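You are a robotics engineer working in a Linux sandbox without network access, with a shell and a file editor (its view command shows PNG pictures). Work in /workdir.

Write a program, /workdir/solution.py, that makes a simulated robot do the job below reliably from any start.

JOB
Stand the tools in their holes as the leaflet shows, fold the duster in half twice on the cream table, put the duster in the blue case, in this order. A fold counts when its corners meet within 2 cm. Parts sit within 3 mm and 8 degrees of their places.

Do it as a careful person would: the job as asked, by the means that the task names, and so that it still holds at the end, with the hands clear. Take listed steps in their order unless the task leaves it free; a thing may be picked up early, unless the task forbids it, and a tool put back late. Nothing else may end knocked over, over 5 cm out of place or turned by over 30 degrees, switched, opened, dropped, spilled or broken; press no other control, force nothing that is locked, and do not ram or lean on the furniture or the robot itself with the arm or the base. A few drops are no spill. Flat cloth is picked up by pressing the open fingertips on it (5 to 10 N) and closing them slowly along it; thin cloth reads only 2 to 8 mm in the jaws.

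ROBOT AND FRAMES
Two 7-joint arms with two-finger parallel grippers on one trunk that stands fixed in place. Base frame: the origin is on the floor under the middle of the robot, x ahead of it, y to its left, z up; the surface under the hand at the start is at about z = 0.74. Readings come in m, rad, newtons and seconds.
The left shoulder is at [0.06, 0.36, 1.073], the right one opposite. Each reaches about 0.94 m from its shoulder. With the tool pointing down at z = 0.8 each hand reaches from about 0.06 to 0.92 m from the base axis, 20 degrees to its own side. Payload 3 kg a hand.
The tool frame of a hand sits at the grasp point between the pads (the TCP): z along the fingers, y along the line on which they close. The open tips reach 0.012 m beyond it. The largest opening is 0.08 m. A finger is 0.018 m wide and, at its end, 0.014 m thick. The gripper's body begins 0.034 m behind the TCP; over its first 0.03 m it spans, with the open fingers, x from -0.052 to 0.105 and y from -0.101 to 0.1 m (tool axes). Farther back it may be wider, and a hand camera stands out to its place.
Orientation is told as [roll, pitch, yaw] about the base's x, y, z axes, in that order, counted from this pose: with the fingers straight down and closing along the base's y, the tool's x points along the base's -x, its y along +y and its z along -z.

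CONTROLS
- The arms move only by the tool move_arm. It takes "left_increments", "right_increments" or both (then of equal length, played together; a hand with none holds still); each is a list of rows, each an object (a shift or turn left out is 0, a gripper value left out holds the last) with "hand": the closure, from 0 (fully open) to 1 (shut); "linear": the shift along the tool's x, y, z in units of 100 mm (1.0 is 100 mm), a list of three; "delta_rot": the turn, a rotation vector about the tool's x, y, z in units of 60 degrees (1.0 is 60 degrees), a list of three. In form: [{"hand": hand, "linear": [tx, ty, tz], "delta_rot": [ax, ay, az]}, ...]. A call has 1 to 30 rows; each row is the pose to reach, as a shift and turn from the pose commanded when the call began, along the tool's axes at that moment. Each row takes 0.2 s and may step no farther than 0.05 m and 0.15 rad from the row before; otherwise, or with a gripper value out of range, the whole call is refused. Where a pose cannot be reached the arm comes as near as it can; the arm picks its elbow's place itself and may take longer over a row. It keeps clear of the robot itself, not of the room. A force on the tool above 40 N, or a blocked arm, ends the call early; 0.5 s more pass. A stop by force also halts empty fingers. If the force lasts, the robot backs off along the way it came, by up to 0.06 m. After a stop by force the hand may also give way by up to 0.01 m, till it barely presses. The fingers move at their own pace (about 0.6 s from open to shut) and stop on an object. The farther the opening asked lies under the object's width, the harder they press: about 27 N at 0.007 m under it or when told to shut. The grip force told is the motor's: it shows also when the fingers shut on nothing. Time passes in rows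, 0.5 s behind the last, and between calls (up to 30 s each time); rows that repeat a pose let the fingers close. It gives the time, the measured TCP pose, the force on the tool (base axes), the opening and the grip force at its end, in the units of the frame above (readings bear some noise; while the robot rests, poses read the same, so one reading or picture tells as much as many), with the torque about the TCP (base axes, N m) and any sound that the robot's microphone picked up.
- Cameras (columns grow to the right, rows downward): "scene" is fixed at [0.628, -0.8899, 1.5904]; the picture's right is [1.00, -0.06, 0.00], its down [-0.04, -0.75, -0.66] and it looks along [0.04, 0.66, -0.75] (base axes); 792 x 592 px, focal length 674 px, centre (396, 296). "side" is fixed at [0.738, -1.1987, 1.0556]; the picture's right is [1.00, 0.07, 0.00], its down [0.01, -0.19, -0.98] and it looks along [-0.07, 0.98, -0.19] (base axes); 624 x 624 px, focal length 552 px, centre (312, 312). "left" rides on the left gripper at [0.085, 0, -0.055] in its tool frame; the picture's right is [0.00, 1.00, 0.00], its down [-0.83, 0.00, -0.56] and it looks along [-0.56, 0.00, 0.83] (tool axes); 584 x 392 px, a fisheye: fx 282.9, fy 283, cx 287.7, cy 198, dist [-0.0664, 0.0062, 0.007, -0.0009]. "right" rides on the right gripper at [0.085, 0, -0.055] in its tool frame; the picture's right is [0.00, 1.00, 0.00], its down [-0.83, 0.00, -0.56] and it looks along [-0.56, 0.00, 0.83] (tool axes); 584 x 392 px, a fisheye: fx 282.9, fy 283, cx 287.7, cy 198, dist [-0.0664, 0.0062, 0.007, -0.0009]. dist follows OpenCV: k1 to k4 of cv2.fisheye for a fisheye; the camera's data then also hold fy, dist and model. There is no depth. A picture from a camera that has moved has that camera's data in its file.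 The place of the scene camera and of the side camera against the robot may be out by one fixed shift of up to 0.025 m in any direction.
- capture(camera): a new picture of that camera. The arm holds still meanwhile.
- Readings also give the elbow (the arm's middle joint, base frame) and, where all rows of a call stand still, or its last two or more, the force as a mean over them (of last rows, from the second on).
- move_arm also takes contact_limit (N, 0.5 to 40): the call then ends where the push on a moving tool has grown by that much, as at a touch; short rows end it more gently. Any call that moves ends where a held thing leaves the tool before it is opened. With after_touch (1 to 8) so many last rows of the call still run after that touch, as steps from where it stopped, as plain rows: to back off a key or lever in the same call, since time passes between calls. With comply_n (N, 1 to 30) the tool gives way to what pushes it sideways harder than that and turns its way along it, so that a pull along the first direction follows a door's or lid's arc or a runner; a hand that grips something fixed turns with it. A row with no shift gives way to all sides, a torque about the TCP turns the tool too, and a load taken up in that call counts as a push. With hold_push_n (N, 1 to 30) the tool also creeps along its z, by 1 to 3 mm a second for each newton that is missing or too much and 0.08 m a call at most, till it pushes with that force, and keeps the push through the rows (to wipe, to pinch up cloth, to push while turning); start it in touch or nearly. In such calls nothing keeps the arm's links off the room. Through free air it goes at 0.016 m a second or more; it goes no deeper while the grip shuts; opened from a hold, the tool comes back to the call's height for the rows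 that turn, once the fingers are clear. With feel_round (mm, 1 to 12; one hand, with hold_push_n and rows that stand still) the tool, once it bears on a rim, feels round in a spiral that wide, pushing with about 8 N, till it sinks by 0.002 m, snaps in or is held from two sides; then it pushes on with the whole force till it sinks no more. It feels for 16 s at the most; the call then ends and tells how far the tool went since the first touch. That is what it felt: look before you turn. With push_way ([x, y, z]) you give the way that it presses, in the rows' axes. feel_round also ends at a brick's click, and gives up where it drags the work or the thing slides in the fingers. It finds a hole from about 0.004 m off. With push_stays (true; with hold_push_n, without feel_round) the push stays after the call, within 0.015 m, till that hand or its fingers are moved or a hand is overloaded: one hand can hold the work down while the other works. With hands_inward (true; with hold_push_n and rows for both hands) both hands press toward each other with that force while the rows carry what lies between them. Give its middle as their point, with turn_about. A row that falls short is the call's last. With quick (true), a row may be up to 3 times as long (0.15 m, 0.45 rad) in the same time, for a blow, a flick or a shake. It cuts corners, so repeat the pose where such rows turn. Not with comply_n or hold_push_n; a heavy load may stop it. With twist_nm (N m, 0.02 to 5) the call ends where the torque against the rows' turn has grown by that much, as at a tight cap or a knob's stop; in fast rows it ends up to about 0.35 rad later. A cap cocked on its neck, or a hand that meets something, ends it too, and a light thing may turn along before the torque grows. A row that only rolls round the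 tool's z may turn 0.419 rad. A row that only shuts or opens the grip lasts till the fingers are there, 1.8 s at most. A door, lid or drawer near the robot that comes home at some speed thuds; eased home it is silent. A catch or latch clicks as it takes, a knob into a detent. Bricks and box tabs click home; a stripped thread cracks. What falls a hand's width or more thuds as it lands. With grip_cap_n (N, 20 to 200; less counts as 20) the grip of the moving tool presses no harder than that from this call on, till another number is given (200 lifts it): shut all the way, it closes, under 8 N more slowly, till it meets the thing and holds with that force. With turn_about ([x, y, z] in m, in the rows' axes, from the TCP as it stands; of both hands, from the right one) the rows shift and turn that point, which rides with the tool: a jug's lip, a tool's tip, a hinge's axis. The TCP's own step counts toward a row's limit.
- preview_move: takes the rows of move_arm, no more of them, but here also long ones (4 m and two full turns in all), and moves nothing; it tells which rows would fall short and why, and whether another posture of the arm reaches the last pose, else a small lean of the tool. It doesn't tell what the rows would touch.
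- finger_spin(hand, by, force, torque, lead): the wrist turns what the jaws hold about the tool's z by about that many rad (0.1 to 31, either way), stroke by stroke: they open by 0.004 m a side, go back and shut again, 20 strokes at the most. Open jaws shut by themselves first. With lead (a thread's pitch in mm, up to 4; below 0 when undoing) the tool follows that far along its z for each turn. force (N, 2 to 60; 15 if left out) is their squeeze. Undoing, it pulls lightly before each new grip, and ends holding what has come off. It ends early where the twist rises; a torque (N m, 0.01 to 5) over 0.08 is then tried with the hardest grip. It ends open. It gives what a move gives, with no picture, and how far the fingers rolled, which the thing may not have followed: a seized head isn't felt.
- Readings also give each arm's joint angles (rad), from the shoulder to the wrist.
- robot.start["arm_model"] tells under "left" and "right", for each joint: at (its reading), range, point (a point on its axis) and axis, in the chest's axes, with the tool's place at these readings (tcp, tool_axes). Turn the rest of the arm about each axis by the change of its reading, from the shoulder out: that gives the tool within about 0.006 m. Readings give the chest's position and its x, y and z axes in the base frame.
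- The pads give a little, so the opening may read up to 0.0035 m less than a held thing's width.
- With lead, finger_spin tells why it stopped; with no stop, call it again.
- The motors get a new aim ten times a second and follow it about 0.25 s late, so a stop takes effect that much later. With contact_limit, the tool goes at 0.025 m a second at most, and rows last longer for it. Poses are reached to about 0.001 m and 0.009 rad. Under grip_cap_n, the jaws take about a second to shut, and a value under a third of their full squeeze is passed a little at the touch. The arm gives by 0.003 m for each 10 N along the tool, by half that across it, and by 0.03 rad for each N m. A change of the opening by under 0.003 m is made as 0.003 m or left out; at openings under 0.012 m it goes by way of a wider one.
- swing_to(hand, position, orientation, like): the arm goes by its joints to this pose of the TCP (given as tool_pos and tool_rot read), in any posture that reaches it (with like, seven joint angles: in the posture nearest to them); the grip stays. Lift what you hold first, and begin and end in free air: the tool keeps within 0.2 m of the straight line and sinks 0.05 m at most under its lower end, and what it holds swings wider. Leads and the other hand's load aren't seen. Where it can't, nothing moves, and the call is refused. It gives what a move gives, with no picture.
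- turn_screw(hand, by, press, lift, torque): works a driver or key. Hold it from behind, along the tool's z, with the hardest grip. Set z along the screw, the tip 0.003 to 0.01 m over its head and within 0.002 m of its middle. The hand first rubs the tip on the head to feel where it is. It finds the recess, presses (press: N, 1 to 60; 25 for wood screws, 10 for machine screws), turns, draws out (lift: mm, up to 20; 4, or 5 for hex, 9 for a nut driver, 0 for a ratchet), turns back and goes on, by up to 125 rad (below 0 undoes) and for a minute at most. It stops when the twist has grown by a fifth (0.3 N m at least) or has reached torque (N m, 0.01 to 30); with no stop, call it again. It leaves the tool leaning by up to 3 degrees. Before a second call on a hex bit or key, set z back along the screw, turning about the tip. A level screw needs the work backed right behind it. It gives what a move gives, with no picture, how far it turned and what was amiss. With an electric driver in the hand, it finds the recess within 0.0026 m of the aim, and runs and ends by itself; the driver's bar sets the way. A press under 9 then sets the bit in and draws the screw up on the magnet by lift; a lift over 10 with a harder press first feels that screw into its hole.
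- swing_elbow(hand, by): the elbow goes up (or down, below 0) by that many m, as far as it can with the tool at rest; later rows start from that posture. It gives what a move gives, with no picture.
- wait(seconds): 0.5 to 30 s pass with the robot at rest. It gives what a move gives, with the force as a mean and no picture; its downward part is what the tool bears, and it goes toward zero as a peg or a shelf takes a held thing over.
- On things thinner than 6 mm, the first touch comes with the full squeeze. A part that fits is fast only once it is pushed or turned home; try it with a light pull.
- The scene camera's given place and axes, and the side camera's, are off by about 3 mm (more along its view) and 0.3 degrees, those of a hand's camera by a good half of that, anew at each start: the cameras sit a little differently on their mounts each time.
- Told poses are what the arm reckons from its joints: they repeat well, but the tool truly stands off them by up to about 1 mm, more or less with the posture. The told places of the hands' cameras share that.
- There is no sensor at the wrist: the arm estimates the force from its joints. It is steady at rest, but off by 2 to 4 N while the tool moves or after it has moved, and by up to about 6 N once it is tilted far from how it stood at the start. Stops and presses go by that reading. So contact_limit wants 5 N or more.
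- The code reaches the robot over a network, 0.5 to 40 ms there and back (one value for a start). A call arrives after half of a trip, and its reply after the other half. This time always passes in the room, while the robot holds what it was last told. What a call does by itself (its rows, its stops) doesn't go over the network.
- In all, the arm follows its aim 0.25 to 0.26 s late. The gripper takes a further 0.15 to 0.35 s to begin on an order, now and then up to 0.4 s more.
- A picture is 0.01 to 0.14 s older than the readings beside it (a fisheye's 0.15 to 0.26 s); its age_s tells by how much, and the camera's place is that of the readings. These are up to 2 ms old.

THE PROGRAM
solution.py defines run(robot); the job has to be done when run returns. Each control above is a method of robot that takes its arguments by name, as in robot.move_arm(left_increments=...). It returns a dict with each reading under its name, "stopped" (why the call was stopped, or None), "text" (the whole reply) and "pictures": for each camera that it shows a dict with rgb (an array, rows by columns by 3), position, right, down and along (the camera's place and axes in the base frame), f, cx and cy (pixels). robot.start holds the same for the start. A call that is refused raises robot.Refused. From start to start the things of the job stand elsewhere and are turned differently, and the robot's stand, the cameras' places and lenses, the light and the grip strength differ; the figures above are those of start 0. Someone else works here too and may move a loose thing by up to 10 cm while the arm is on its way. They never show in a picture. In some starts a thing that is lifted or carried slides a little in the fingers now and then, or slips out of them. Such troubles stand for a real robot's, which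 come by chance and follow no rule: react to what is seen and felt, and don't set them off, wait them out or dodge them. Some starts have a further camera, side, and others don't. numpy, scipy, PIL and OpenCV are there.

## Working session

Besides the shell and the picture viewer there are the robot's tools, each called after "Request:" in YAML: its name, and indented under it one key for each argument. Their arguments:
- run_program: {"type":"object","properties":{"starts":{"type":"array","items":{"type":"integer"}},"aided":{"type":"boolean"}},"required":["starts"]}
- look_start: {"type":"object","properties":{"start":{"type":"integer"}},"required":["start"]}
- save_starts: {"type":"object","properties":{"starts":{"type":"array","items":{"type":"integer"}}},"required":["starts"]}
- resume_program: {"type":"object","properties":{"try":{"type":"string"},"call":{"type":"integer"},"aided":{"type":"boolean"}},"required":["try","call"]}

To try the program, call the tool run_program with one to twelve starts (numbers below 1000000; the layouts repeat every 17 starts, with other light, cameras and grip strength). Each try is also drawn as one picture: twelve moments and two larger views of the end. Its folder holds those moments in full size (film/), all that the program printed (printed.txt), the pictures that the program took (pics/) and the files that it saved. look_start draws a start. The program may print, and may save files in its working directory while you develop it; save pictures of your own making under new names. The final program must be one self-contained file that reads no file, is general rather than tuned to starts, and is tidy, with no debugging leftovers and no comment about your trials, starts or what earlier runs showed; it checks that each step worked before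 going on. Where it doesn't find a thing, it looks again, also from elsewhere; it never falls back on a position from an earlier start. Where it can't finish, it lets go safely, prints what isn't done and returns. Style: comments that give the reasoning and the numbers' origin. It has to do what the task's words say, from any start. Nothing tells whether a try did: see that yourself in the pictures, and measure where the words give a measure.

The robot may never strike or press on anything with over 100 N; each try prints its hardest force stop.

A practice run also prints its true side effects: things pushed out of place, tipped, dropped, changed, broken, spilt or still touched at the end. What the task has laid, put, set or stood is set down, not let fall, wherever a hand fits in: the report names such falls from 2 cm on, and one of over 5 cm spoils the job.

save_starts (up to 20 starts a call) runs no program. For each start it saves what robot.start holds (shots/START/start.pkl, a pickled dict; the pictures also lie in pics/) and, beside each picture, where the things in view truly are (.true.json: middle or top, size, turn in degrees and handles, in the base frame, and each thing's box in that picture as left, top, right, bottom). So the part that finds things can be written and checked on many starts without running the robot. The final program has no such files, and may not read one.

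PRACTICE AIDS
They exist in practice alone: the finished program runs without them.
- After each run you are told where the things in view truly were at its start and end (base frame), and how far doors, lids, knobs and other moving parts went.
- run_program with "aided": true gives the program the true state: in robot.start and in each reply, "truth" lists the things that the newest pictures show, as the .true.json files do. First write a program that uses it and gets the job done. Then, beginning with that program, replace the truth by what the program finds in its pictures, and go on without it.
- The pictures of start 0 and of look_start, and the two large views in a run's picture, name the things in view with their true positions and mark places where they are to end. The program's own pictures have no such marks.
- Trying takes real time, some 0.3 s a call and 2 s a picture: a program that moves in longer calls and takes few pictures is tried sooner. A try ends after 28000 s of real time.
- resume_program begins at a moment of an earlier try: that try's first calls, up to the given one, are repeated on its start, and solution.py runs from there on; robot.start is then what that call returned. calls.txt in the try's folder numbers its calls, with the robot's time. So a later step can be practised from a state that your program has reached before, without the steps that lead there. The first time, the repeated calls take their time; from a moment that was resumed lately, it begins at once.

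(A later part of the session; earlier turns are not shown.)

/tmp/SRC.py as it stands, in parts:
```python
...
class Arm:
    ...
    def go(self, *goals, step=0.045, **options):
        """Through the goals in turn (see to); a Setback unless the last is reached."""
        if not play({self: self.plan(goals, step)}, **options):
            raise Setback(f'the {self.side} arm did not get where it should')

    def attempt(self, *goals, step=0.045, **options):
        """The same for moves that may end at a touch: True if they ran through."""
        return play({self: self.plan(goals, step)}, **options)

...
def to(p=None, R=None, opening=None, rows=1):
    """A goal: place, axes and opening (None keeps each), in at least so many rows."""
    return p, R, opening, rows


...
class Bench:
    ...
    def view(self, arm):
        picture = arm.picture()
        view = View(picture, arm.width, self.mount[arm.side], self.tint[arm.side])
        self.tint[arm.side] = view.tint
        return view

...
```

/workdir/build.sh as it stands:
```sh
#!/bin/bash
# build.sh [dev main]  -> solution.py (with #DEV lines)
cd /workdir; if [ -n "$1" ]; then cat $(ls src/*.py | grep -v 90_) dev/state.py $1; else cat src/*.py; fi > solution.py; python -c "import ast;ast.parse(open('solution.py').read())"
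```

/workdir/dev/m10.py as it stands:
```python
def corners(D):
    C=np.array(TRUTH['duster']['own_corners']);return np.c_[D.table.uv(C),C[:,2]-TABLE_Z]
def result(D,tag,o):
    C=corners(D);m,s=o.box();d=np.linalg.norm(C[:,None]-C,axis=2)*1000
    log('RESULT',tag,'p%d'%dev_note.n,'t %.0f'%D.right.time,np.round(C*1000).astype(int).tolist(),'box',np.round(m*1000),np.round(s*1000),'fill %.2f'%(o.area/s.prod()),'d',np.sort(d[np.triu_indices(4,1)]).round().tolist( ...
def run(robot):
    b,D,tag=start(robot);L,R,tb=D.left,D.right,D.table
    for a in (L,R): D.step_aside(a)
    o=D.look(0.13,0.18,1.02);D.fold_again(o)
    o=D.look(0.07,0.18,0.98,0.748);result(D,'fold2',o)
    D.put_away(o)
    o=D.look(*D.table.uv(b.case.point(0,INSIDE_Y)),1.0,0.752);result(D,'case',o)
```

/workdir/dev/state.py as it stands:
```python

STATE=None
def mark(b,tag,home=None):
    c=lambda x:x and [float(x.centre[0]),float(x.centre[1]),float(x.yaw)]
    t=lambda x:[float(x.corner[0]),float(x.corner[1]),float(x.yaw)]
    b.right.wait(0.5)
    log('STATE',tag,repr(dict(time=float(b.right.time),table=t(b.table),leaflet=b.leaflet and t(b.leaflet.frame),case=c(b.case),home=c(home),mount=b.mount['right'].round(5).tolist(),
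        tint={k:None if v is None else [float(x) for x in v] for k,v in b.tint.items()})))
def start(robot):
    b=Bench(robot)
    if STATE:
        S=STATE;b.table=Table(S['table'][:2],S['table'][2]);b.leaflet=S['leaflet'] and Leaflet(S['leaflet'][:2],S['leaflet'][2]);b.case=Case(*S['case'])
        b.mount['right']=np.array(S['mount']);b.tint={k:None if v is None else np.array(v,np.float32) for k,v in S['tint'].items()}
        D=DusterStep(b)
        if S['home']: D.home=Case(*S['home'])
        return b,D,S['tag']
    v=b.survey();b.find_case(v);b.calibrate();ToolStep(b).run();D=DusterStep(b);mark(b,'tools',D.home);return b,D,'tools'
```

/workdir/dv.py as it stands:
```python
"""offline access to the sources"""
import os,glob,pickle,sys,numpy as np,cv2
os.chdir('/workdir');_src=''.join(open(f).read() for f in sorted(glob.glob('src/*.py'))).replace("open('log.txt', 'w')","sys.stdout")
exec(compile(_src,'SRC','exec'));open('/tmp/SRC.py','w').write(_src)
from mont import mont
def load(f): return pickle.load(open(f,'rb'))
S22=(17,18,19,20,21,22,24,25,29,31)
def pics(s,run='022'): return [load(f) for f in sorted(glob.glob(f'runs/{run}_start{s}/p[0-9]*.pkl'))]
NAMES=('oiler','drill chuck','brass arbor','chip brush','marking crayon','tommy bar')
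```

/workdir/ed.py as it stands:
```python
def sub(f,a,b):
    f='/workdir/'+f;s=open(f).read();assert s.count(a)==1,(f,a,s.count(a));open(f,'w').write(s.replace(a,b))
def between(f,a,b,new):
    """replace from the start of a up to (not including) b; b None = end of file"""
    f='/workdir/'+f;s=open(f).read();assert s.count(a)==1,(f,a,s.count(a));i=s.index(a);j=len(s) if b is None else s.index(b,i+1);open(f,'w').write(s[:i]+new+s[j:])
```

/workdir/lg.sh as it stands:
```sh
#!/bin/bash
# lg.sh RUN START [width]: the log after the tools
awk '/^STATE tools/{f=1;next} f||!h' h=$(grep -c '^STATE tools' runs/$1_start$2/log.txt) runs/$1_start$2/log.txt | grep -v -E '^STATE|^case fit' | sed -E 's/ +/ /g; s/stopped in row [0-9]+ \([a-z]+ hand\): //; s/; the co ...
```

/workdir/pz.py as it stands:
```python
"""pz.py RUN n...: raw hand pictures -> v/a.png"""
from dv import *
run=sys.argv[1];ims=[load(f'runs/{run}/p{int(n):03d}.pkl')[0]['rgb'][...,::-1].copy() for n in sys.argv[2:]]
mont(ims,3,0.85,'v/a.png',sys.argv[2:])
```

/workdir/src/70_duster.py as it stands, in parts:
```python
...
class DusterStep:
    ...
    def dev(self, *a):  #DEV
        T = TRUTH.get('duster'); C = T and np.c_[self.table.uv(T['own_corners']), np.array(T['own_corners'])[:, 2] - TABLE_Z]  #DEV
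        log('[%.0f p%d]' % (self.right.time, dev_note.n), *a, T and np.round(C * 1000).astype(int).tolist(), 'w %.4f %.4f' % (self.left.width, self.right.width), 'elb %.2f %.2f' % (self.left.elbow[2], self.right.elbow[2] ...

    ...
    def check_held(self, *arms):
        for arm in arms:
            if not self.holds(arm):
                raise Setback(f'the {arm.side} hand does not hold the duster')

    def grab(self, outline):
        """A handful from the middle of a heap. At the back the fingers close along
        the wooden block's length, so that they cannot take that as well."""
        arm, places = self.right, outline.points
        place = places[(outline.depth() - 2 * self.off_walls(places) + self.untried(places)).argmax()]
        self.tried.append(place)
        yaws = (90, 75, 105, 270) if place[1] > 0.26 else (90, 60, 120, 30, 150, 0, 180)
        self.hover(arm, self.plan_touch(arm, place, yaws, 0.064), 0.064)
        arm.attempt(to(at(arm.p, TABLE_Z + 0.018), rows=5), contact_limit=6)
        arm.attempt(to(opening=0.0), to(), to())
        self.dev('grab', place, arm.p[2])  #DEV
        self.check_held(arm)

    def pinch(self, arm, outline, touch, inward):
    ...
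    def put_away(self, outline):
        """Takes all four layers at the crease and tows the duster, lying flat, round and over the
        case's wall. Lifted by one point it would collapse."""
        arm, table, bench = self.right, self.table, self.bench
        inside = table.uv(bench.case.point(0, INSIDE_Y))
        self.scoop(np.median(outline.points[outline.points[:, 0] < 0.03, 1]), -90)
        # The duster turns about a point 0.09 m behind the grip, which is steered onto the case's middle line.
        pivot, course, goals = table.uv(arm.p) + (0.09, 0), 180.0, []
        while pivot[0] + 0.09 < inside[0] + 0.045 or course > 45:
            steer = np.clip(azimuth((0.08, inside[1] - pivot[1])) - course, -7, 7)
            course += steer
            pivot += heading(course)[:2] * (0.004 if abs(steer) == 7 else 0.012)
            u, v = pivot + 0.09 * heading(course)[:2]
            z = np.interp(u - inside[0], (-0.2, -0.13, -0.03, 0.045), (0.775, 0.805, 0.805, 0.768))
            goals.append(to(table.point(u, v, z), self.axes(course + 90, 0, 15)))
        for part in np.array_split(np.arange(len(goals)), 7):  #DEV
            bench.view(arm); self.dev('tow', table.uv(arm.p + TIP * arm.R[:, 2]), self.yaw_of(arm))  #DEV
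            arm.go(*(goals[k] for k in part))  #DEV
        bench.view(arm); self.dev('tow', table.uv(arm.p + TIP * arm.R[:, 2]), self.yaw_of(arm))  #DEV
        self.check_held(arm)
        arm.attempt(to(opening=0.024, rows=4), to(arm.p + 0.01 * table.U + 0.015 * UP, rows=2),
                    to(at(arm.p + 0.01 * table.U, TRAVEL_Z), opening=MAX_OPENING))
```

```bash
cd /workdir; ./lg.sh 043 91 260 | sed -E 's/elb.*//' | tail -13; python pz.py 043_start91 4 5 6 7 8 9 10 11 12
```

```text
[839 p3] look area 0.24 [[118, 83, 4], [121, 84, 3], [116, 89, 11], [118, 83, 1]] w 0.0799 0.0799 
RESULT fold2 p3 t 839 [[118, 83, 4], [121, 84, 3], [116, 89, 11], [118, 83, 1]] box [ 53. 157.] [144. 152.] fill 0.93 d [3.0, 4.0, 4.0, 9.0, 11.0, 12.0]
[851 p3] scoop 0.15400000000000022 [[118, 83, 4], [121, 84, 3], [116, 89, 11], [118, 83, 1]] w 0.0799 0.0074 
[852 p4] tow [0.0008 0.1545] -89.69283720153368 [[111, 84, 5], [114, 86, 5], [105, 87, 11], [114, 85, 1]] w 0.0799 0.0074 
[858 p5] tow [0.0194 0.2513] -152.96579717606164 [[4, 128, 4], [5, 126, 4], [4, 133, 11], [8, 123, 1]] w 0.0799 0.0053 
[863 p6] tow [0.112 0.2781] 143.58536107529414 [[-6, 234, 4], [-5, 232, 4], [-1, 237, 10], [-7, 228, -1]] w 0.0799 0.0050 
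[869 p7] tow [0.1792 0.2059] 81.28986731712143 [[87, 291, 4], [85, 290, 4], [93, 288, 10], [81, 290, 1]] w 0.0799 0.0048 
[873 p8] tow [0.2059 0.1331] 52.35894476356643 [[171, 255, 4], [169, 255, 4], [175, 250, 10], [165, 258, 1]] w 0.0799 0.0048 
[876 p9] tow [0.3099 0.1284] 76.31245037041026 [[240, 224, 4], [238, 224, 4], [245, 221, 10], [234, 224, 1]] w 0.0799 0.0048 
[879 p10] tow [0.407 0.1315] 86.64833763729177 [[319, 214, 5], [316, 213, 5], [320, 213, 15], [315, 213, 1]] w 0.0799 0.0048 
[883 p11] tow [0.5029 0.1312] 88.79057878287261 [[402, 209, 7], [399, 209, 8], [406, 209, 14], [394, 207, 5]] w 0.0799 0.0048 
[888 p12] look area 0.23 [[402, 209, 7], [399, 209, 8], [406, 209, 14], [394, 207, 5]] w 0.0799 0.0799 
RESULT case p12 t 888 [[402, 209, 7], [399, 209, 8], [406, 209, 14], [394, 207, 5]] box [465. 135.] [140. 153.] fill 0.92 d [2.0, 7.0, 8.0, 8.0, 9.0, 15.0]
```

View /workdir/v/a.png

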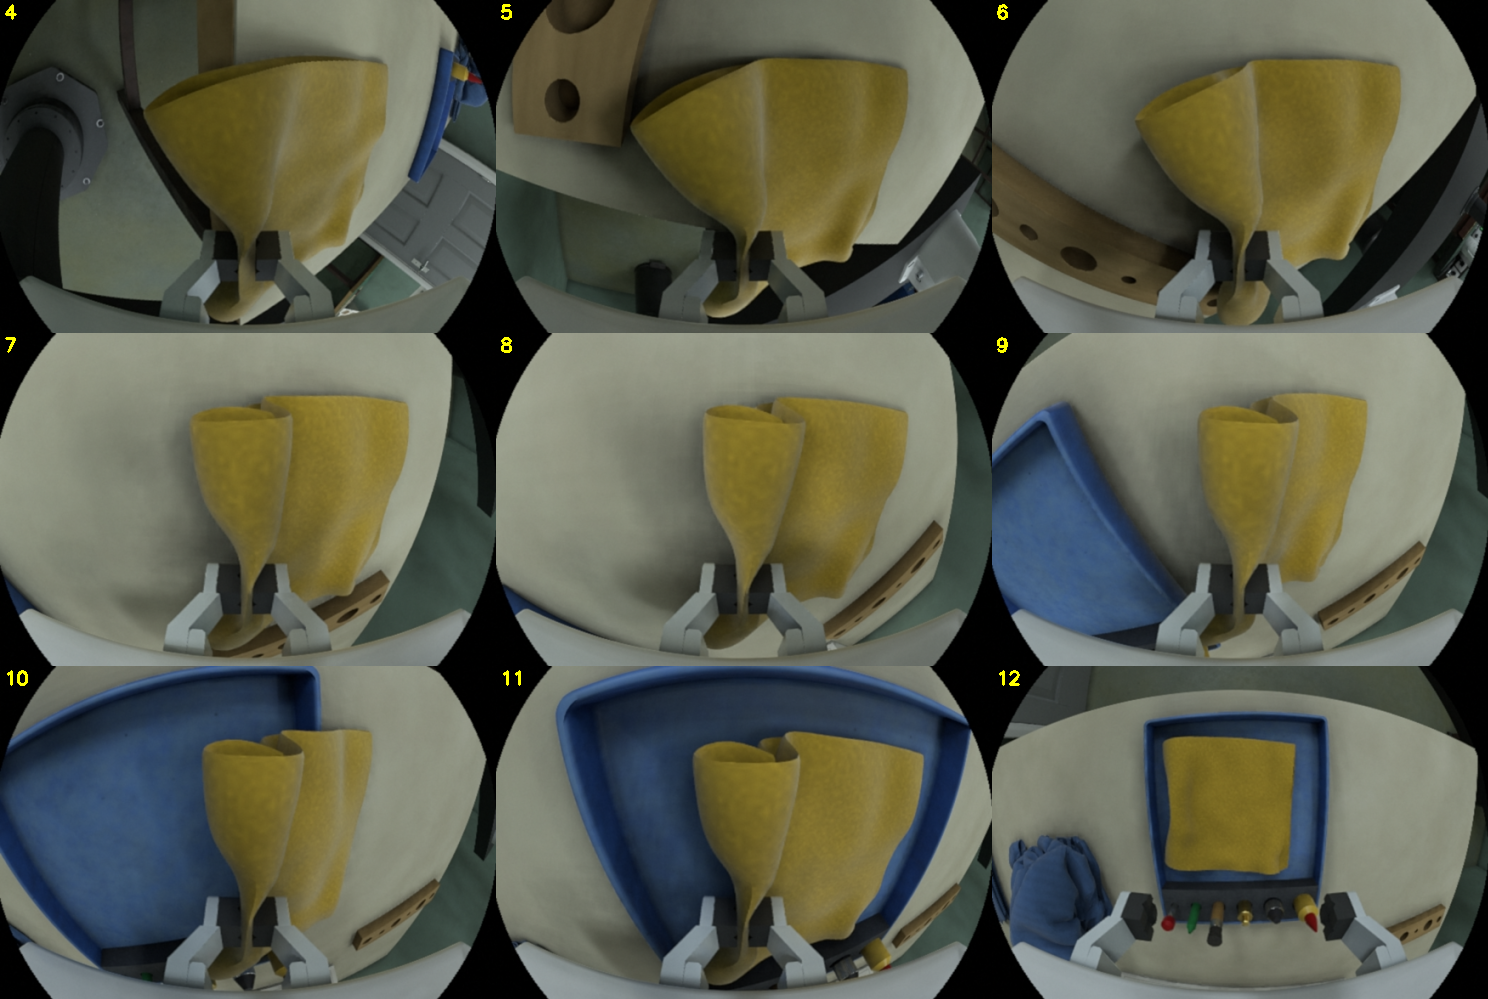

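```bash
cd /workdir; cat > /tmp/a.py <<'E'
from ed import *
f='src/70_duster.py'
between(f,"        for part in np.array_split","        self.check_held(arm)\n        arm.attempt(to(opening=0.024","""        bench.view(arm); self.dev('tow')  #DEV
        arm.go(*goals)
        bench.view(arm); self.dev('towed')  #DEV
""")
sub(f,"inside[0] + 0.045 or","inside[0] + 0.043 or")
sub(f,"-0.03, 0.045)","-0.03, 0.043)")
sub('dev/m8.py',"<1100","<1200")
E
python - < /tmp/a.py; ./build.sh dev/m8.py; cat > sm.sh <<'E'
#!/bin/bash
# sm.sh RUN START...: one line per round
r=$1; shift; for s in "$@"; do echo "== $s"; ./lg.sh $r $s 330 | grep -E 'ROUND|SETBACK|RESULT|^edge|look area' | sed -E 's/(RESULT \w+) (p[0-9]+) t [0-9]+ .*box \[.*\] (\[.*\]) fill (\S+) d \[.*, (\S+), (\S+)\]/\1 \3 \4 max \6/; s/\[\[.*//; s/\[[0-9]+ (p[0-9]+)\] look area/\1/; s/edge \[.*\] /e /; s/SETBACK the/!/; s/ROUND/@/; s/(hand|arm) does not hold the duster/lost/; s/RESULT //' | tr '\n' ' ' | tr '@' '\n' | sed 's/  */ /g' | uniq -f2 | head -${N:-20}; echo; done
E
chmod +x sm.sh
```

```text
(no output)
```

Request:
run_program:
  starts: [85,86,88,89,90,92,93,99]
  aided: true

```text
start 85: the program ran to its end; ended at 1220 s after 533 calls; force stops 1, the hardest at 40 N; side effects: none; picture: runs/044_start85/film.png
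truly, at the start (base frame, m): blue case middle [0.538, -0.242, 0.753], turned 122.0 degrees; oiler middle [0.638, 0.034, 0.778], turned -115.0 degrees; drill chuck middle [0.712, -0.083, 0.766], turned 164.0 degrees; brass arbor middle [0.765, -0.104, 0.767], turned 131.0 degrees; chip brush middle [0.583, -0.033, 0.787], turned -45.0 degrees; marking crayon middle [0.677, -0.127, 0.781], turned -45.0 degrees; tommy bar middle [0.631, -0.081, 0.778], turned -45.0 degrees; duster middle [0.742, -0.396, 0.761], its own corners [[0.752, -0.294, 0.741], [0.797, -0.377, 0.741], [0.753, -0.467, 0.789], [0.679, -0.348, 0.75]], 22% lying open; cream table top [0.993, -0.47, 0.74], turned -45.0 degrees; blue case inside top [0.558, -0.23, 0.744], turned 122.0 degrees; tool block middle [0.641, -0.091, 0.749], turned -45.0 degrees
truly, at the end (base frame, m): blue case middle [0.545, -0.25, 0.753], turned 128.0 degrees; oiler middle [0.518, -0.367, 0.784], turned -159.0 degrees; drill chuck middle [0.495, -0.337, 0.772], turned -63.0 degrees; brass arbor middle [0.475, -0.312, 0.773], turned 66.0 degrees; chip brush middle [0.456, -0.289, 0.787], turned -118.0 degrees; marking crayon middle [0.44, -0.267, 0.781], turned -138.0 degrees; tommy bar middle [0.424, -0.247, 0.778], turned -149.0 degrees; duster middle [0.581, -0.241, 0.768], its own corners [[0.525, -0.122, 0.741], [0.541, -0.245, 0.747], [0.616, -0.277, 0.774], [0.48, -0.221, 0.745]], 28% lying open; cream table top [0.993, -0.47, 0.74], turned -45.0 degrees; blue case inside top [0.563, -0.236, 0.744], turned 128.0 degrees; tool block middle [0.643, -0.089, 0.749], turned -47.0 degrees; leaflet middle [1.028, -0.249, 0.873], turned -53.0 degrees

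start 86: the program ran to its end; ended at 736 s after 346 calls; force stops 1, the hardest at 40 N; side effects: none; picture: runs/044_start86/film.png
truly, at the start (base frame, m): blue case middle [0.568, -0.175, 0.753], turned -147.0 degrees; oiler middle [0.672, 0.031, 0.778], turned 37.0 degrees; drill chuck middle [0.724, -0.018, 0.766], turned 129.0 degrees; brass arbor middle [0.653, 0.096, 0.767], turned 30.0 degrees; chip brush middle [0.583, 0.038, 0.787], turned -45.0 degrees; marking crayon middle [0.677, -0.056, 0.781], turned -45.0 degrees; tommy bar middle [0.631, -0.011, 0.778], turned -45.0 degrees; duster middle [0.742, -0.326, 0.761], its own corners [[0.752, -0.223, 0.741], [0.797, -0.306, 0.741], [0.753, -0.396, 0.789], [0.679, -0.277, 0.75]], 22% lying open; cream table top [0.993, -0.4, 0.74], turned -45.0 degrees; blue case inside top [0.555, -0.155, 0.744], turned -147.0 degrees; tool block middle [0.641, -0.02, 0.749], turned -45.0 degrees
truly, at the end (base frame, m): blue case middle [0.567, -0.184, 0.753], turned -148.0 degrees; oiler middle [0.68, -0.223, 0.784], turned 26.0 degrees; drill chuck middle [0.648, -0.243, 0.772], turned -43.0 degrees; brass arbor middle [0.62, -0.26, 0.773], turned 61.0 degrees; chip brush middle [0.596, -0.276, 0.787], turned -77.0 degrees; marking crayon middle [0.572, -0.291, 0.781], turned -64.0 degrees; tommy bar middle [0.55, -0.304, 0.778], turned -66.0 degrees; duster middle [0.547, -0.165, 0.752], its own corners [[0.643, -0.179, 0.745], [0.629, -0.189, 0.746], [0.642, -0.198, 0.762], [0.626, -0.194, 0.761]], 25% lying open; cream table top [0.993, -0.4, 0.74], turned -45.0 degrees; blue case inside top [0.555, -0.164, 0.744], turned -148.0 degrees; tool block middle [0.641, -0.02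, 0.749], turned -45.0 degrees; leaflet middle [0.999, -0.128, 0.873], turned -44.0 degrees

start 88: the program ran to its end; ended at 1524 s after 653 calls; force stops 9, the hardest at 40 N; side effects: none; picture: runs/044_start88/film.png
truly, at the start (base frame, m): blue case middle [0.455, -0.21, 0.753], turned 31.0 degrees; oiler middle [0.58, -0.033, 0.778], turned -86.0 degrees; drill chuck middle [0.467, 0.01, 0.766], turned -67.0 degrees; brass arbor middle [0.588, 0.136, 0.767], turned -123.0 degrees; chip brush middle [0.497, -0.022, 0.787], turned -45.0 degrees; marking crayon middle [0.591, -0.117, 0.781], turned -45.0 degrees; tommy bar middle [0.546, -0.072, 0.778], turned -45.0 degrees; duster middle [0.61, -0.317, 0.759], its own corners [[0.64, -0.204, 0.744], [0.67, -0.294, 0.741], [0.599, -0.395, 0.741], [0.489, -0.349, 0.741]], 29% lying open; cream table top [0.887, -0.435, 0.74], turned -45.0 degrees; blue case inside top [0.467, -0.23, 0.744], turned 31.0 degrees; tool block middle [0.555, -0.081, 0.749], turned -45.0 degrees; leaflet middle [0.934, -0.207, 0.873], turned -51.0 degrees; blue work t-shirt middle [0.898, -0.534, 0.784], its own corners (two of the hem, then the upper outer ends) [[0.838, -0.605, 0.743], [0.892, -0.514, 0.742], [0.928, -0.679, 0.752], [0.808, -0.54, 0.741]], the middle of its top edge [0.997, -0.479, 0.745], 12% lying open
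truly, at the end (base frame, m): blue case middle [0.473, -0.244, 0.753], turned 8.0 degrees; oiler middle [0.386, -0.163, 0.784], turned -115.0 degrees; drill chuck middle [0.423, -0.158, 0.772], turned 129.0 degrees; brass arbor middle [0.455, -0.153, 0.773], turned -30.0 degrees; chip brush middle [0.486, -0.148, 0.787], turned 34.0 degrees; marking crayon middle [0.512, -0.145, 0.781], turned 102.0 degrees; tommy bar middle [0.538, -0.141, 0.778], turned 64.0 degrees; duster middle [0.468, -0.259, 0.752], its own corners [[0.423, -0.201, 0.759], [0.422, -0.22, 0.759], [0.392, -0.204, 0.754], [0.388, -0.211, 0.762]], 25% lying open; cream table top [0.887, -0.435, 0.74], turned -45.0 degrees; blue case inside top [0.477, -0.267, 0.744], turned 8.0 degrees; blue work t-shirt middle [0.898, -0.534, 0.784], its own corners (two of the hem, then the upper outer ends) [[0.838, -0.605, 0.743], [0.892, -0.514, 0.742], [0.928, -0.679, 0.752], [0.808, -0.54, 0.741]], the middle of its top edge [0.997, -0.479, 0.745], 12% lying open

start 89: the program ran to its end; ended at 787 s after 357 calls; force stops 0; side effects: none; picture: runs/044_start89/film.png
truly, at the start (base frame, m): blue case middle [0.447, -0.242, 0.753], turned -46.0 degrees; oiler middle [0.524, -0.049, 0.784], turned -44.0 degrees; drill chuck middle [0.635, -0.088, 0.766], turned 68.0 degrees; brass arbor middle [0.616, -0.138, 0.773], turned -44.0 degrees; chip brush middle [0.499, -0.025, 0.787], turned -44.0 degrees; marking crayon middle [0.595, -0.117, 0.781], turned -44.0 degrees; tommy bar middle [0.548, -0.073, 0.778], turned -44.0 degrees; duster middle [0.62, -0.355, 0.755], its own corners [[0.659, -0.246, 0.741], [0.687, -0.33, 0.741], [0.621, -0.457, 0.741], [0.51, -0.356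, 0.741]], 33% lying open; cream table top [0.923, -0.47, 0.74], turned -45.0 degrees; blue case inside top [0.43, -0.258, 0.744], turned -46.0 degrees; tool block middle [0.558, -0.082, 0.749], turned -44.0 degrees
truly, at the end (base frame, m): blue case middle [0.445, -0.249, 0.753], turned -48.0 degrees; oiler middle [0.465, -0.131, 0.784], turned -97.0 degrees; drill chuck middle [0.489, -0.158, 0.772], turned -23.0 degrees; brass arbor middle [0.511, -0.183, 0.773], turned -65.0 degrees; chip brush middle [0.531, -0.206, 0.787], turned -16.0 degrees; marking crayon middle [0.549, -0.225, 0.781], turned 6.0 degrees; tommy bar middle [0.567, -0.244, 0.778], turned 59.0 degrees; duster middle [0.428, -0.271, 0.752], its own corners [[0.443, -0.194, 0.767], [0.444, -0.194, 0.76], [0.443, -0.18, 0.746], [0.437, -0.174, 0.745]], 20% lying open; cream table top [0.923, -0.47, 0.74], turned -45.0 degrees; blue case inside top [0.428, -0.264, 0.744], turned -48.0 degrees; tool block middle [0.558, -0.082, 0.749], turned -44.0 degrees

start 90: the program ran to its end; ended at 1208 s after 503 calls; force stops 3, the hardest at 40 N; side effects: none; picture: runs/044_start90/film.png
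truly, at the start (base frame, m): blue case middle [0.493, -0.043, 0.753], turned -39.0 degrees; oiler middle [0.631, 0.256, 0.778], turned -125.0 degrees; drill chuck middle [0.619, 0.073, 0.772], turned -45.0 degrees; brass arbor middle [0.7, 0.069, 0.767], turned -169.0 degrees; chip brush middle [0.547, 0.144, 0.787], turned -45.0 degrees; marking crayon middle [0.641, 0.05, 0.781], turned -45.0 degrees; tommy bar middle [0.596, 0.095, 0.778], turned -45.0 degrees; duster middle [0.705, -0.143, 0.759], its own corners [[0.704, -0.045, 0.741], [0.761, -0.122, 0.741], [0.708, -0.202, 0.741], [0.665, -0.069, 0.754]], 22% lying open; cream table top [0.958, -0.294, 0.74], turned -45.0 degrees; blue case inside top [0.479, -0.061, 0.744], turned -39.0 degrees; tool block middle [0.605, 0.086, 0.749], turned -45.0 degrees
truly, at the end (base frame, m): blue case middle [0.692, -0.276, 0.753], turned -44.0 degrees; oiler middle [0.703, -0.158, 0.784], turned -120.0 degrees; drill chuck middle [0.73, -0.183, 0.772], turned 78.0 degrees; brass arbor middle [0.753, -0.205, 0.773], turned 106.0 degrees; chip brush middle [0.775, -0.227, 0.787], turned -19.0 degrees; marking crayon middle [0.795, -0.246, 0.781], turned 31.0 degrees; tommy bar middle [0.813, -0.264, 0.778], turned 121.0 degrees; duster middle [0.55, -0.041, 0.745], its own corners [[0.348, -0.048, 0.741], [0.548, 0.14, 0.779], [0.706, 0.009, 0.754], [0.497, -0.186, 0.741]], 83% lying open; cream table top [0.958, -0.294, 0.74], turned -45.0 degrees; blue case inside top [0.676, -0.293, 0.744], turned -44.0 degrees; tool block middle [0.605, 0.086, 0.749], turned -45.0 degrees; leaflet middle [0.953, -0.06, 0.873], turned -44.0 degrees

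start 92: the program ran to its end; ended at 1131 s after 520 calls; force stops 4, the hardest at 40 N; side effects: none; picture: runs/044_start92/film.png
truly, at the start (base frame, m): blue case middle [0.496, -0.111, 0.753], turned -136.0 degrees; oiler middle [0.63, -0.042, 0.778], turned -89.0 degrees; drill chuck middle [0.565, 0.083, 0.766], turned -112.0 degrees; brass arbor middle [0.579, 0.135, 0.767], turned 46.0 degrees; chip brush middle [0.64, 0.121, 0.787], turned -53.0 degrees; marking crayon middle [0.72, 0.014, 0.781], turned -53.0 degrees; tommy bar middle [0.682, 0.066, 0.778], turned -53.0 degrees; duster middle [0.742, -0.255, 0.761], its own corners [[0.752, -0.153, 0.741], [0.797, -0.235, 0.741], [0.753, -0.325, 0.789], [0.679, -0.206, 0.75]], 22% lying open; cream table top [0.993, -0.329, 0.74], turned -45.0 degrees; blue case inside top [0.48, -0.094, 0.744], turned -136.0 degrees; tool block middle [0.69, 0.055, 0.749], turned -53.0 degrees
truly, at the end (base frame, m): blue case middle [0.498, -0.121, 0.753], turned -135.0 degrees; oiler middle [0.617, -0.134, 0.784], turned -98.0 degrees; drill chuck middle [0.591, -0.159, 0.772], turned -129.0 degrees; brass arbor middle [0.567, -0.183, 0.773], turned -33.0 degrees; chip brush middle [0.546, -0.205, 0.787], turned -70.0 degrees; marking crayon middle [0.528, -0.223, 0.781], turned -68.0 degrees; tommy bar middle [0.509, -0.242, 0.778], turned -63.0 degrees; duster middle [0.477, -0.108, 0.751], its own corners [[0.573, -0.104, 0.745], [0.563, -0.12, 0.751], [0.576, -0.127, 0.754], [0.572, -0.112, 0.747]], 25% lying open; cream table top [0.993, -0.329, 0.74], turned -45.0 degrees; blue case inside top [0.482, -0.105, 0.744], turned -135.0 degrees; tool block middle [0.69, 0.055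, 0.749], turned -53.0 degrees

start 93: the program ran to its end; ended at 721 s after 346 calls; force stops 2, the hardest at 40 N; side effects: none; picture: runs/044_start93/film.png
truly, at the start (base frame, m): blue case middle [0.442, -0.234, 0.753], turned 143.0 degrees; oiler middle [0.424, -0.027, 0.778], turned 161.0 degrees; drill chuck middle [0.5, -0.062, 0.766], turned 56.0 degrees; brass arbor middle [0.599, -0.105, 0.767], turned -112.0 degrees; chip brush middle [0.522, 0.025, 0.787], turned -45.0 degrees; marking crayon middle [0.617, -0.069, 0.781], turned -45.0 degrees; tommy bar middle [0.572, -0.024, 0.778], turned -45.0 degrees; duster middle [0.624, -0.335, 0.756], its own corners [[0.644, -0.23, 0.749], [0.683, -0.308, 0.741], [0.647, -0.399, 0.741], [0.51, -0.345, 0.749]], 32% lying open; cream table top [0.887, -0.435, 0.74], turned -45.0 degrees; blue case inside top [0.456, -0.216, 0.744], turned 143.0 degrees; tool block middle [0.581, -0.033, 0.749], turned -45.0 degrees; leaflet middle [0.915, -0.163, 0.873], turned -44.0 degrees
truly, at the end (base frame, m): blue case middle [0.438, -0.244, 0.753], turned 148.0 degrees; oiler middle [0.453, -0.363, 0.784], turned 126.0 degrees; drill chuck middle [0.422, -0.343, 0.772], turned -16.0 degrees; brass arbor middle [0.394, -0.327, 0.773], turned 134.0 degrees; chip brush middle [0.368, -0.31, 0.787], turned -120.0 degrees; marking crayon middle [0.345, -0.296, 0.781], turned -128.0 degrees; tommy bar middle [0.323, -0.282, 0.778], turned -110.0 degrees; duster middle [0.452, -0.238, 0.756], its own corners [[0.482, -0.287, 0.752], [0.479, -0.286, 0.768], [0.505, -0.318, 0.773], [0.512, -0.309, 0.775]], 21% lying open; cream table top [0.887, -0.435, 0.74], turned -45.0 degrees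; blue case inside top [0.45, -0.225, 0.744], turned 148.0 degrees; tool block middle [0.581, -0.033, 0.749], turned -45.0 degrees

start 99: the program ran to its end; ended at 1252 s after 573 calls; force stops 1, the hardest at 40 N; side effects: none; picture: runs/044_start99/film.png
truly, at the start (base frame, m): blue case middle [0.594, -0.139, 0.753], turned -50.0 degrees; oiler middle [0.663, 0.123, 0.778], turned 77.0 degrees; drill chuck middle [0.695, 0.072, 0.766], turned -57.0 degrees; brass arbor middle [0.494, -0.049, 0.767], turned -24.0 degrees; chip brush middle [0.618, 0.074, 0.787], turned -45.0 degrees; marking crayon middle [0.712, -0.021, 0.781], turned -45.0 degrees; tommy bar middle [0.667, 0.025, 0.778], turned -45.0 degrees; duster middle [0.749, -0.279, 0.757], its own corners [[0.754, -0.169, 0.741], [0.81, -0.247, 0.741], [0.743, -0.344, 0.741], [0.667, -0.258, 0.764]], 25% lying open; cream table top [1.029, -0.364, 0.74], turned -45.0 degrees; blue case inside top [0.576, -0.153, 0.744], turned -50.0 degrees; tool block middle [0.676, 0.016, 0.749], turned -45.0 degrees
truly, at the end (base frame, m): blue case middle [0.759, -0.341, 0.753], turned -44.0 degrees; oiler middle [0.769, -0.223, 0.784], turned 63.0 degrees; drill chuck middle [0.796, -0.247, 0.772], turned -169.0 degrees; brass arbor middle [0.821, -0.271, 0.773], turned 23.0 degrees; chip brush middle [0.842, -0.291, 0.787], turned -11.0 degrees; marking crayon middle [0.861, -0.31, 0.781], turned -10.0 degrees; tommy bar middle [0.88, -0.328, 0.778], turned -69.0 degrees; duster middle [0.61, -0.124, 0.745], its own corners [[0.805, -0.141, 0.757], [0.625, 0.06, 0.773], [0.406, -0.095, 0.741], [0.584, -0.326, 0.741]], 91% lying open; cream table top [1.029, -0.364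, 0.74], turned -45.0 degrees; blue case inside top [0.743, -0.358, 0.744], turned -44.0 degrees; tool block middle [0.676, 0.016, 0.749], turned -45.0 degrees; leaflet middle [1.038, -0.128, 0.873], turned -42.0 degrees
```

```bash
cd /workdir; ./sm.sh 044 85 86 88 89 90 92 93 99
```

```text
== 85
p29 0.19 p31 0.18 p32 0.18 
 338 p35 0.08 p36 0.19 
 363 p37 0.18 p38 0.18 e False 0.185 
 426 p39 0.36 e False 0.195 
 494 p40 0.23 
 526 p41 0.29 e False 0.226 
 583 p42 0.74 e False 0.245 ! right lost 
 645 p43 0.32 e False 0.290 
 705 p44 0.48 e False 0.195 
 760 p45 0.44 e False 0.208 
 822 p46 0.91 e True 0.295 p49 0.50 fold1 [317. 150.] 0.90 max 295.0 p51 0.21 fold2 [124. 154.] 0.93 max 31.0 p54 0.24 case [188. 141.] 0.77 max 83.0 ! case could not be slid to its place 
 1034 p61 0.24 
 1068 p62 0.22 
 1098 p63 0.30 ! right lost 
 1144 p64 0.36 
 1182 p65 0.31 

== 86
p29 0.19 p31 0.16 p32 0.17 
 323 p34 0.10 p35 0.17 
 350 p36 0.14 p37 0.14 
 387 p38 0.33 e False 0.262 
 436 p39 0.40 e False 0.195 
 504 p40 0.64 e False 0.186 
 564 p41 0.80 e True 0.294 p46 0.49 fold1 [308. 150.] 0.92 max 291.0 p48 0.24 fold2 [144. 157.] 0.92 max 30.0 p51 0.24 case [146. 158.] 0.91 max 27.0 p53 0.24 home [156. 148.] 0.89 max 28.0 

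== 88
p29 0.29 p31 0.19 p32 0.18 
 331 p34 0.06 p35 0.18 
 363 p36 0.24 
 396 p37 0.26 e False 0.244 
 454 p38 0.72 e False 0.206 
 508 p39 0.96 e True 0.290 p46 0.52 fold1 [309. 156.] 0.92 max 297.0 p48 0.20 fold2 [123. 147.] 0.93 max 30.0 ! right lost 
 665 p49 0.19 p50 0.20 
 704 p51 0.18 p52 0.20 
 736 p53 0.25 e False 0.186 
 795 p54 0.35 
 823 p55 0.24 e False 0.188 
 885 p56 0.26 p57 0.24 
 921 p58 0.23 e False 0.202 
 980 p59 0.33 p60 0.30 
 1016 p61 0.26 e False 0.223 
 1066 p62 0.39 e False 0.196 
 1132 p63 0.35 e False 0.204 
 1189 p64 0.98 e True 0.288 p69 0.51 fold1 [316. 150.] 0.92 max 284.0 p71 0.23 fold2 [150. 144.] 0.91 max 22.0 p74 0.25 case [173. 152.] 0.80 max 43.0 ! case could not be slid to its place 

== 89
p29 0.33 p31 0.20 p32 0.20 
 310 p34 0.05 p35 0.19 
 339 p36 0.27 e False 0.197 
 393 p37 0.48 e False 0.203 
 458 p38 0.53 e False 0.266 
 532 p39 0.44 e False 0.194 
 600 p40 0.94 e True 0.287 p45 0.51 fold1 [310. 152.] 0.94 max 294.0 p47 0.20 fold2 [122. 149.] 0.95 max 41.0 p50 0.20 case [118. 152.] 0.95 max 31.0 p52 0.20 home [119. 156.] 0.93 max 30.0 

== 90
p29 0.19 p31 0.16 p32 0.15 
 298 p34 0.07 p35 0.14 
 326 p36 0.20 p37 0.17 
 355 p38 0.22 e False 0.261 ! right lost 
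 422 p39 0.24 e False 0.208 
 476 p40 0.46 e False 0.237 
 534 p41 0.71 e False 0.227 
 601 p42 0.85 e False 0.246 
 656 p43 0.83 e False 0.232 
 715 p44 0.86 e False 0.245 
 781 p45 0.83 e False 0.236 
 841 p46 0.86 e False 0.250 
 908 p47 0.85 e False 0.239 ! right arm did not get where it should 
 961 p48 0.83 e False 0.212 
 1023 p49 0.84 e False 0.246 
 1082 p50 0.86 e False 0.240 
 1141 p51 0.87 e False 0.248 

== 92
p31 0.19 p33 0.16 p34 0.16 
 311 p36 0.08 p37 0.15 
 339 p38 0.15 p39 0.13 
 369 p40 0.30 e False 0.302 ! left lost 
 396 p41 0.31 e False 0.261 
 450 p42 0.54 e False 0.216 
 506 p43 0.94 e True 0.291 p50 0.51 fold1 [306. 153.] 0.93 max 290.0 p52 0.22 fold2 [136. 150.] 0.93 max 88.0 ! right lost 
 656 p53 0.22 p54 0.24 
 696 p55 0.22 e False 0.190 
 754 p56 0.35 e False 0.190 
 816 p57 0.31 
 844 p58 0.31 e False 0.193 
 897 p59 0.56 e False 0.217 
 950 p60 0.57 e True 0.294 p65 0.50 fold1 [314. 149.] 0.92 max 290.0 p67 0.25 fold2 [145. 157.] 0.93 max 24.0 p70 0.24 case [142. 157.] 0.91 max 25.0 p72 0.24 home [157. 144.] 0.89 max 25.0 

== 93
p29 0.31 p31 0.22 p32 0.22 
 338 p36 0.09 p37 0.22 
 372 p38 0.29 e False 0.196 
 433 p39 0.46 e False 0.268 
 496 p40 0.92 e True 0.296 p47 0.52 fold1 [319. 151.] 0.92 max 293.0 p49 0.20 fold2 [127. 148.] 0.92 max 32.0 p52 0.20 case [162. 156.] 0.69 max 50.0 p57 0.20 home [156. 150.] 0.73 max 44.0 

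== 99
p29 0.24 p31 0.21 p32 0.13 
 280 p34 0.12 p35 0.12 ! right hand cannot get at the duster 
 297 p36 0.21 p37 0.13 
 327 p38 0.34 e False 0.230 
 380 p39 0.55 e False 0.203 
 445 p40 0.75 e True 0.291 p45 0.51 fold1 [312. 153.] 0.92 max 294.0 p47 0.26 fold2 [198. 151.] 0.73 max 295.0 
 554 p48 0.27 e False 0.196 
 605 p49 0.54 e False 0.207 
 668 p50 0.77 e False 0.234 
 719 p51 0.78 e False 0.234 
 778 p52 0.77 e False 0.224 
 826 p53 0.87 e True 0.291 
 926 p60 1.03 e False 0.275 
 984 p61 0.90 e True 0.295 p68 0.51 fold1 [314. 150.] 0.92 max 298.0 p70 0.30 fold2 [218. 156.] 0.76 max 234.0 
 1108 p71 0.31 e False 0.193 
 1159 p72 0.29 e False 0.185 ! right arm did not get where it should 
 1190 p73 0.30 e False 0.209 
```

```bash
cd /workdir; ls; wc -l src/* dev/m8.py dev/m10.py; cat build.sh sm.sh lg.sh
```

```text
build.sh
cm.py
cz.py
dev
dv.py
ed.py
geo.py
ik.py
lay.py
lg.sh
looks.py
mont.py
pics
pv.py
pz.py
rs.py
runs
shots
show.sh
sm.sh
snaps.py
solution.py
src
start0
tr.py
v
zoom.py
  267 src/10_motion.py
  110 src/20_view.py
  104 src/25_table.py
  269 src/30_things.py
  121 src/40_bench.py
  238 src/50_tools.py
   84 src/60_case.py
  489 src/70_duster.py
   30 dev/m8.py
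   12 dev/m10.py
 1724 total
#!/bin/bash
# build.sh [dev main]  -> solution.py (with #DEV lines)
cd /workdir; if [ -n "$1" ]; then cat $(ls src/*.py | grep -v 90_) dev/state.py $1; else cat src/*.py; fi > solution.py; python -c "import ast;ast.parse(open('solution.py').read())"
#!/bin/bash
# sm.sh RUN START...: one line per round
r=$1; shift; for s in "$@"; do echo "== $s"; ./lg.sh $r $s 330 | grep -E 'ROUND|SETBACK|RESULT|^edge|look area' | sed -E 's/(RESULT \w+) (p[0-9]+) t [0-9]+ .*box \[.*\] (\[.*\]) fill (\S+) d \[.*, (\S+), (\S+)\]/\1 \3 \4 max \6/; s/\[\[.*//; s/\[[0-9]+ (p[0-9]+)\] look area/\1/; s/edge \[.*\] /e /; s/SETBACK the/!/; s/ROUND/@/; s/(hand|arm) does not hold the duster/lost/; s/RESULT //' | tr '\n' ' ' | tr '@' '\n' | sed 's/  */ /g' | uniq -f2 | head -${N:-20}; echo; done
#!/bin/bash
# lg.sh RUN START [width]: the log after the tools
awk '/^STATE tools/{f=1;next} f||!h' h=$(grep -c '^STATE tools' runs/$1_start$2/log.txt) runs/$1_start$2/log.txt | grep -v -E '^STATE|^case fit' | sed -E 's/ +/ /g; s/stopped in row [0-9]+ \([a-z]+ hand\): //; s/; the commanded.*//; s/time: [0-9.]+$//; /^(left|right)_/d' | cut -c1-${3:-200}
```

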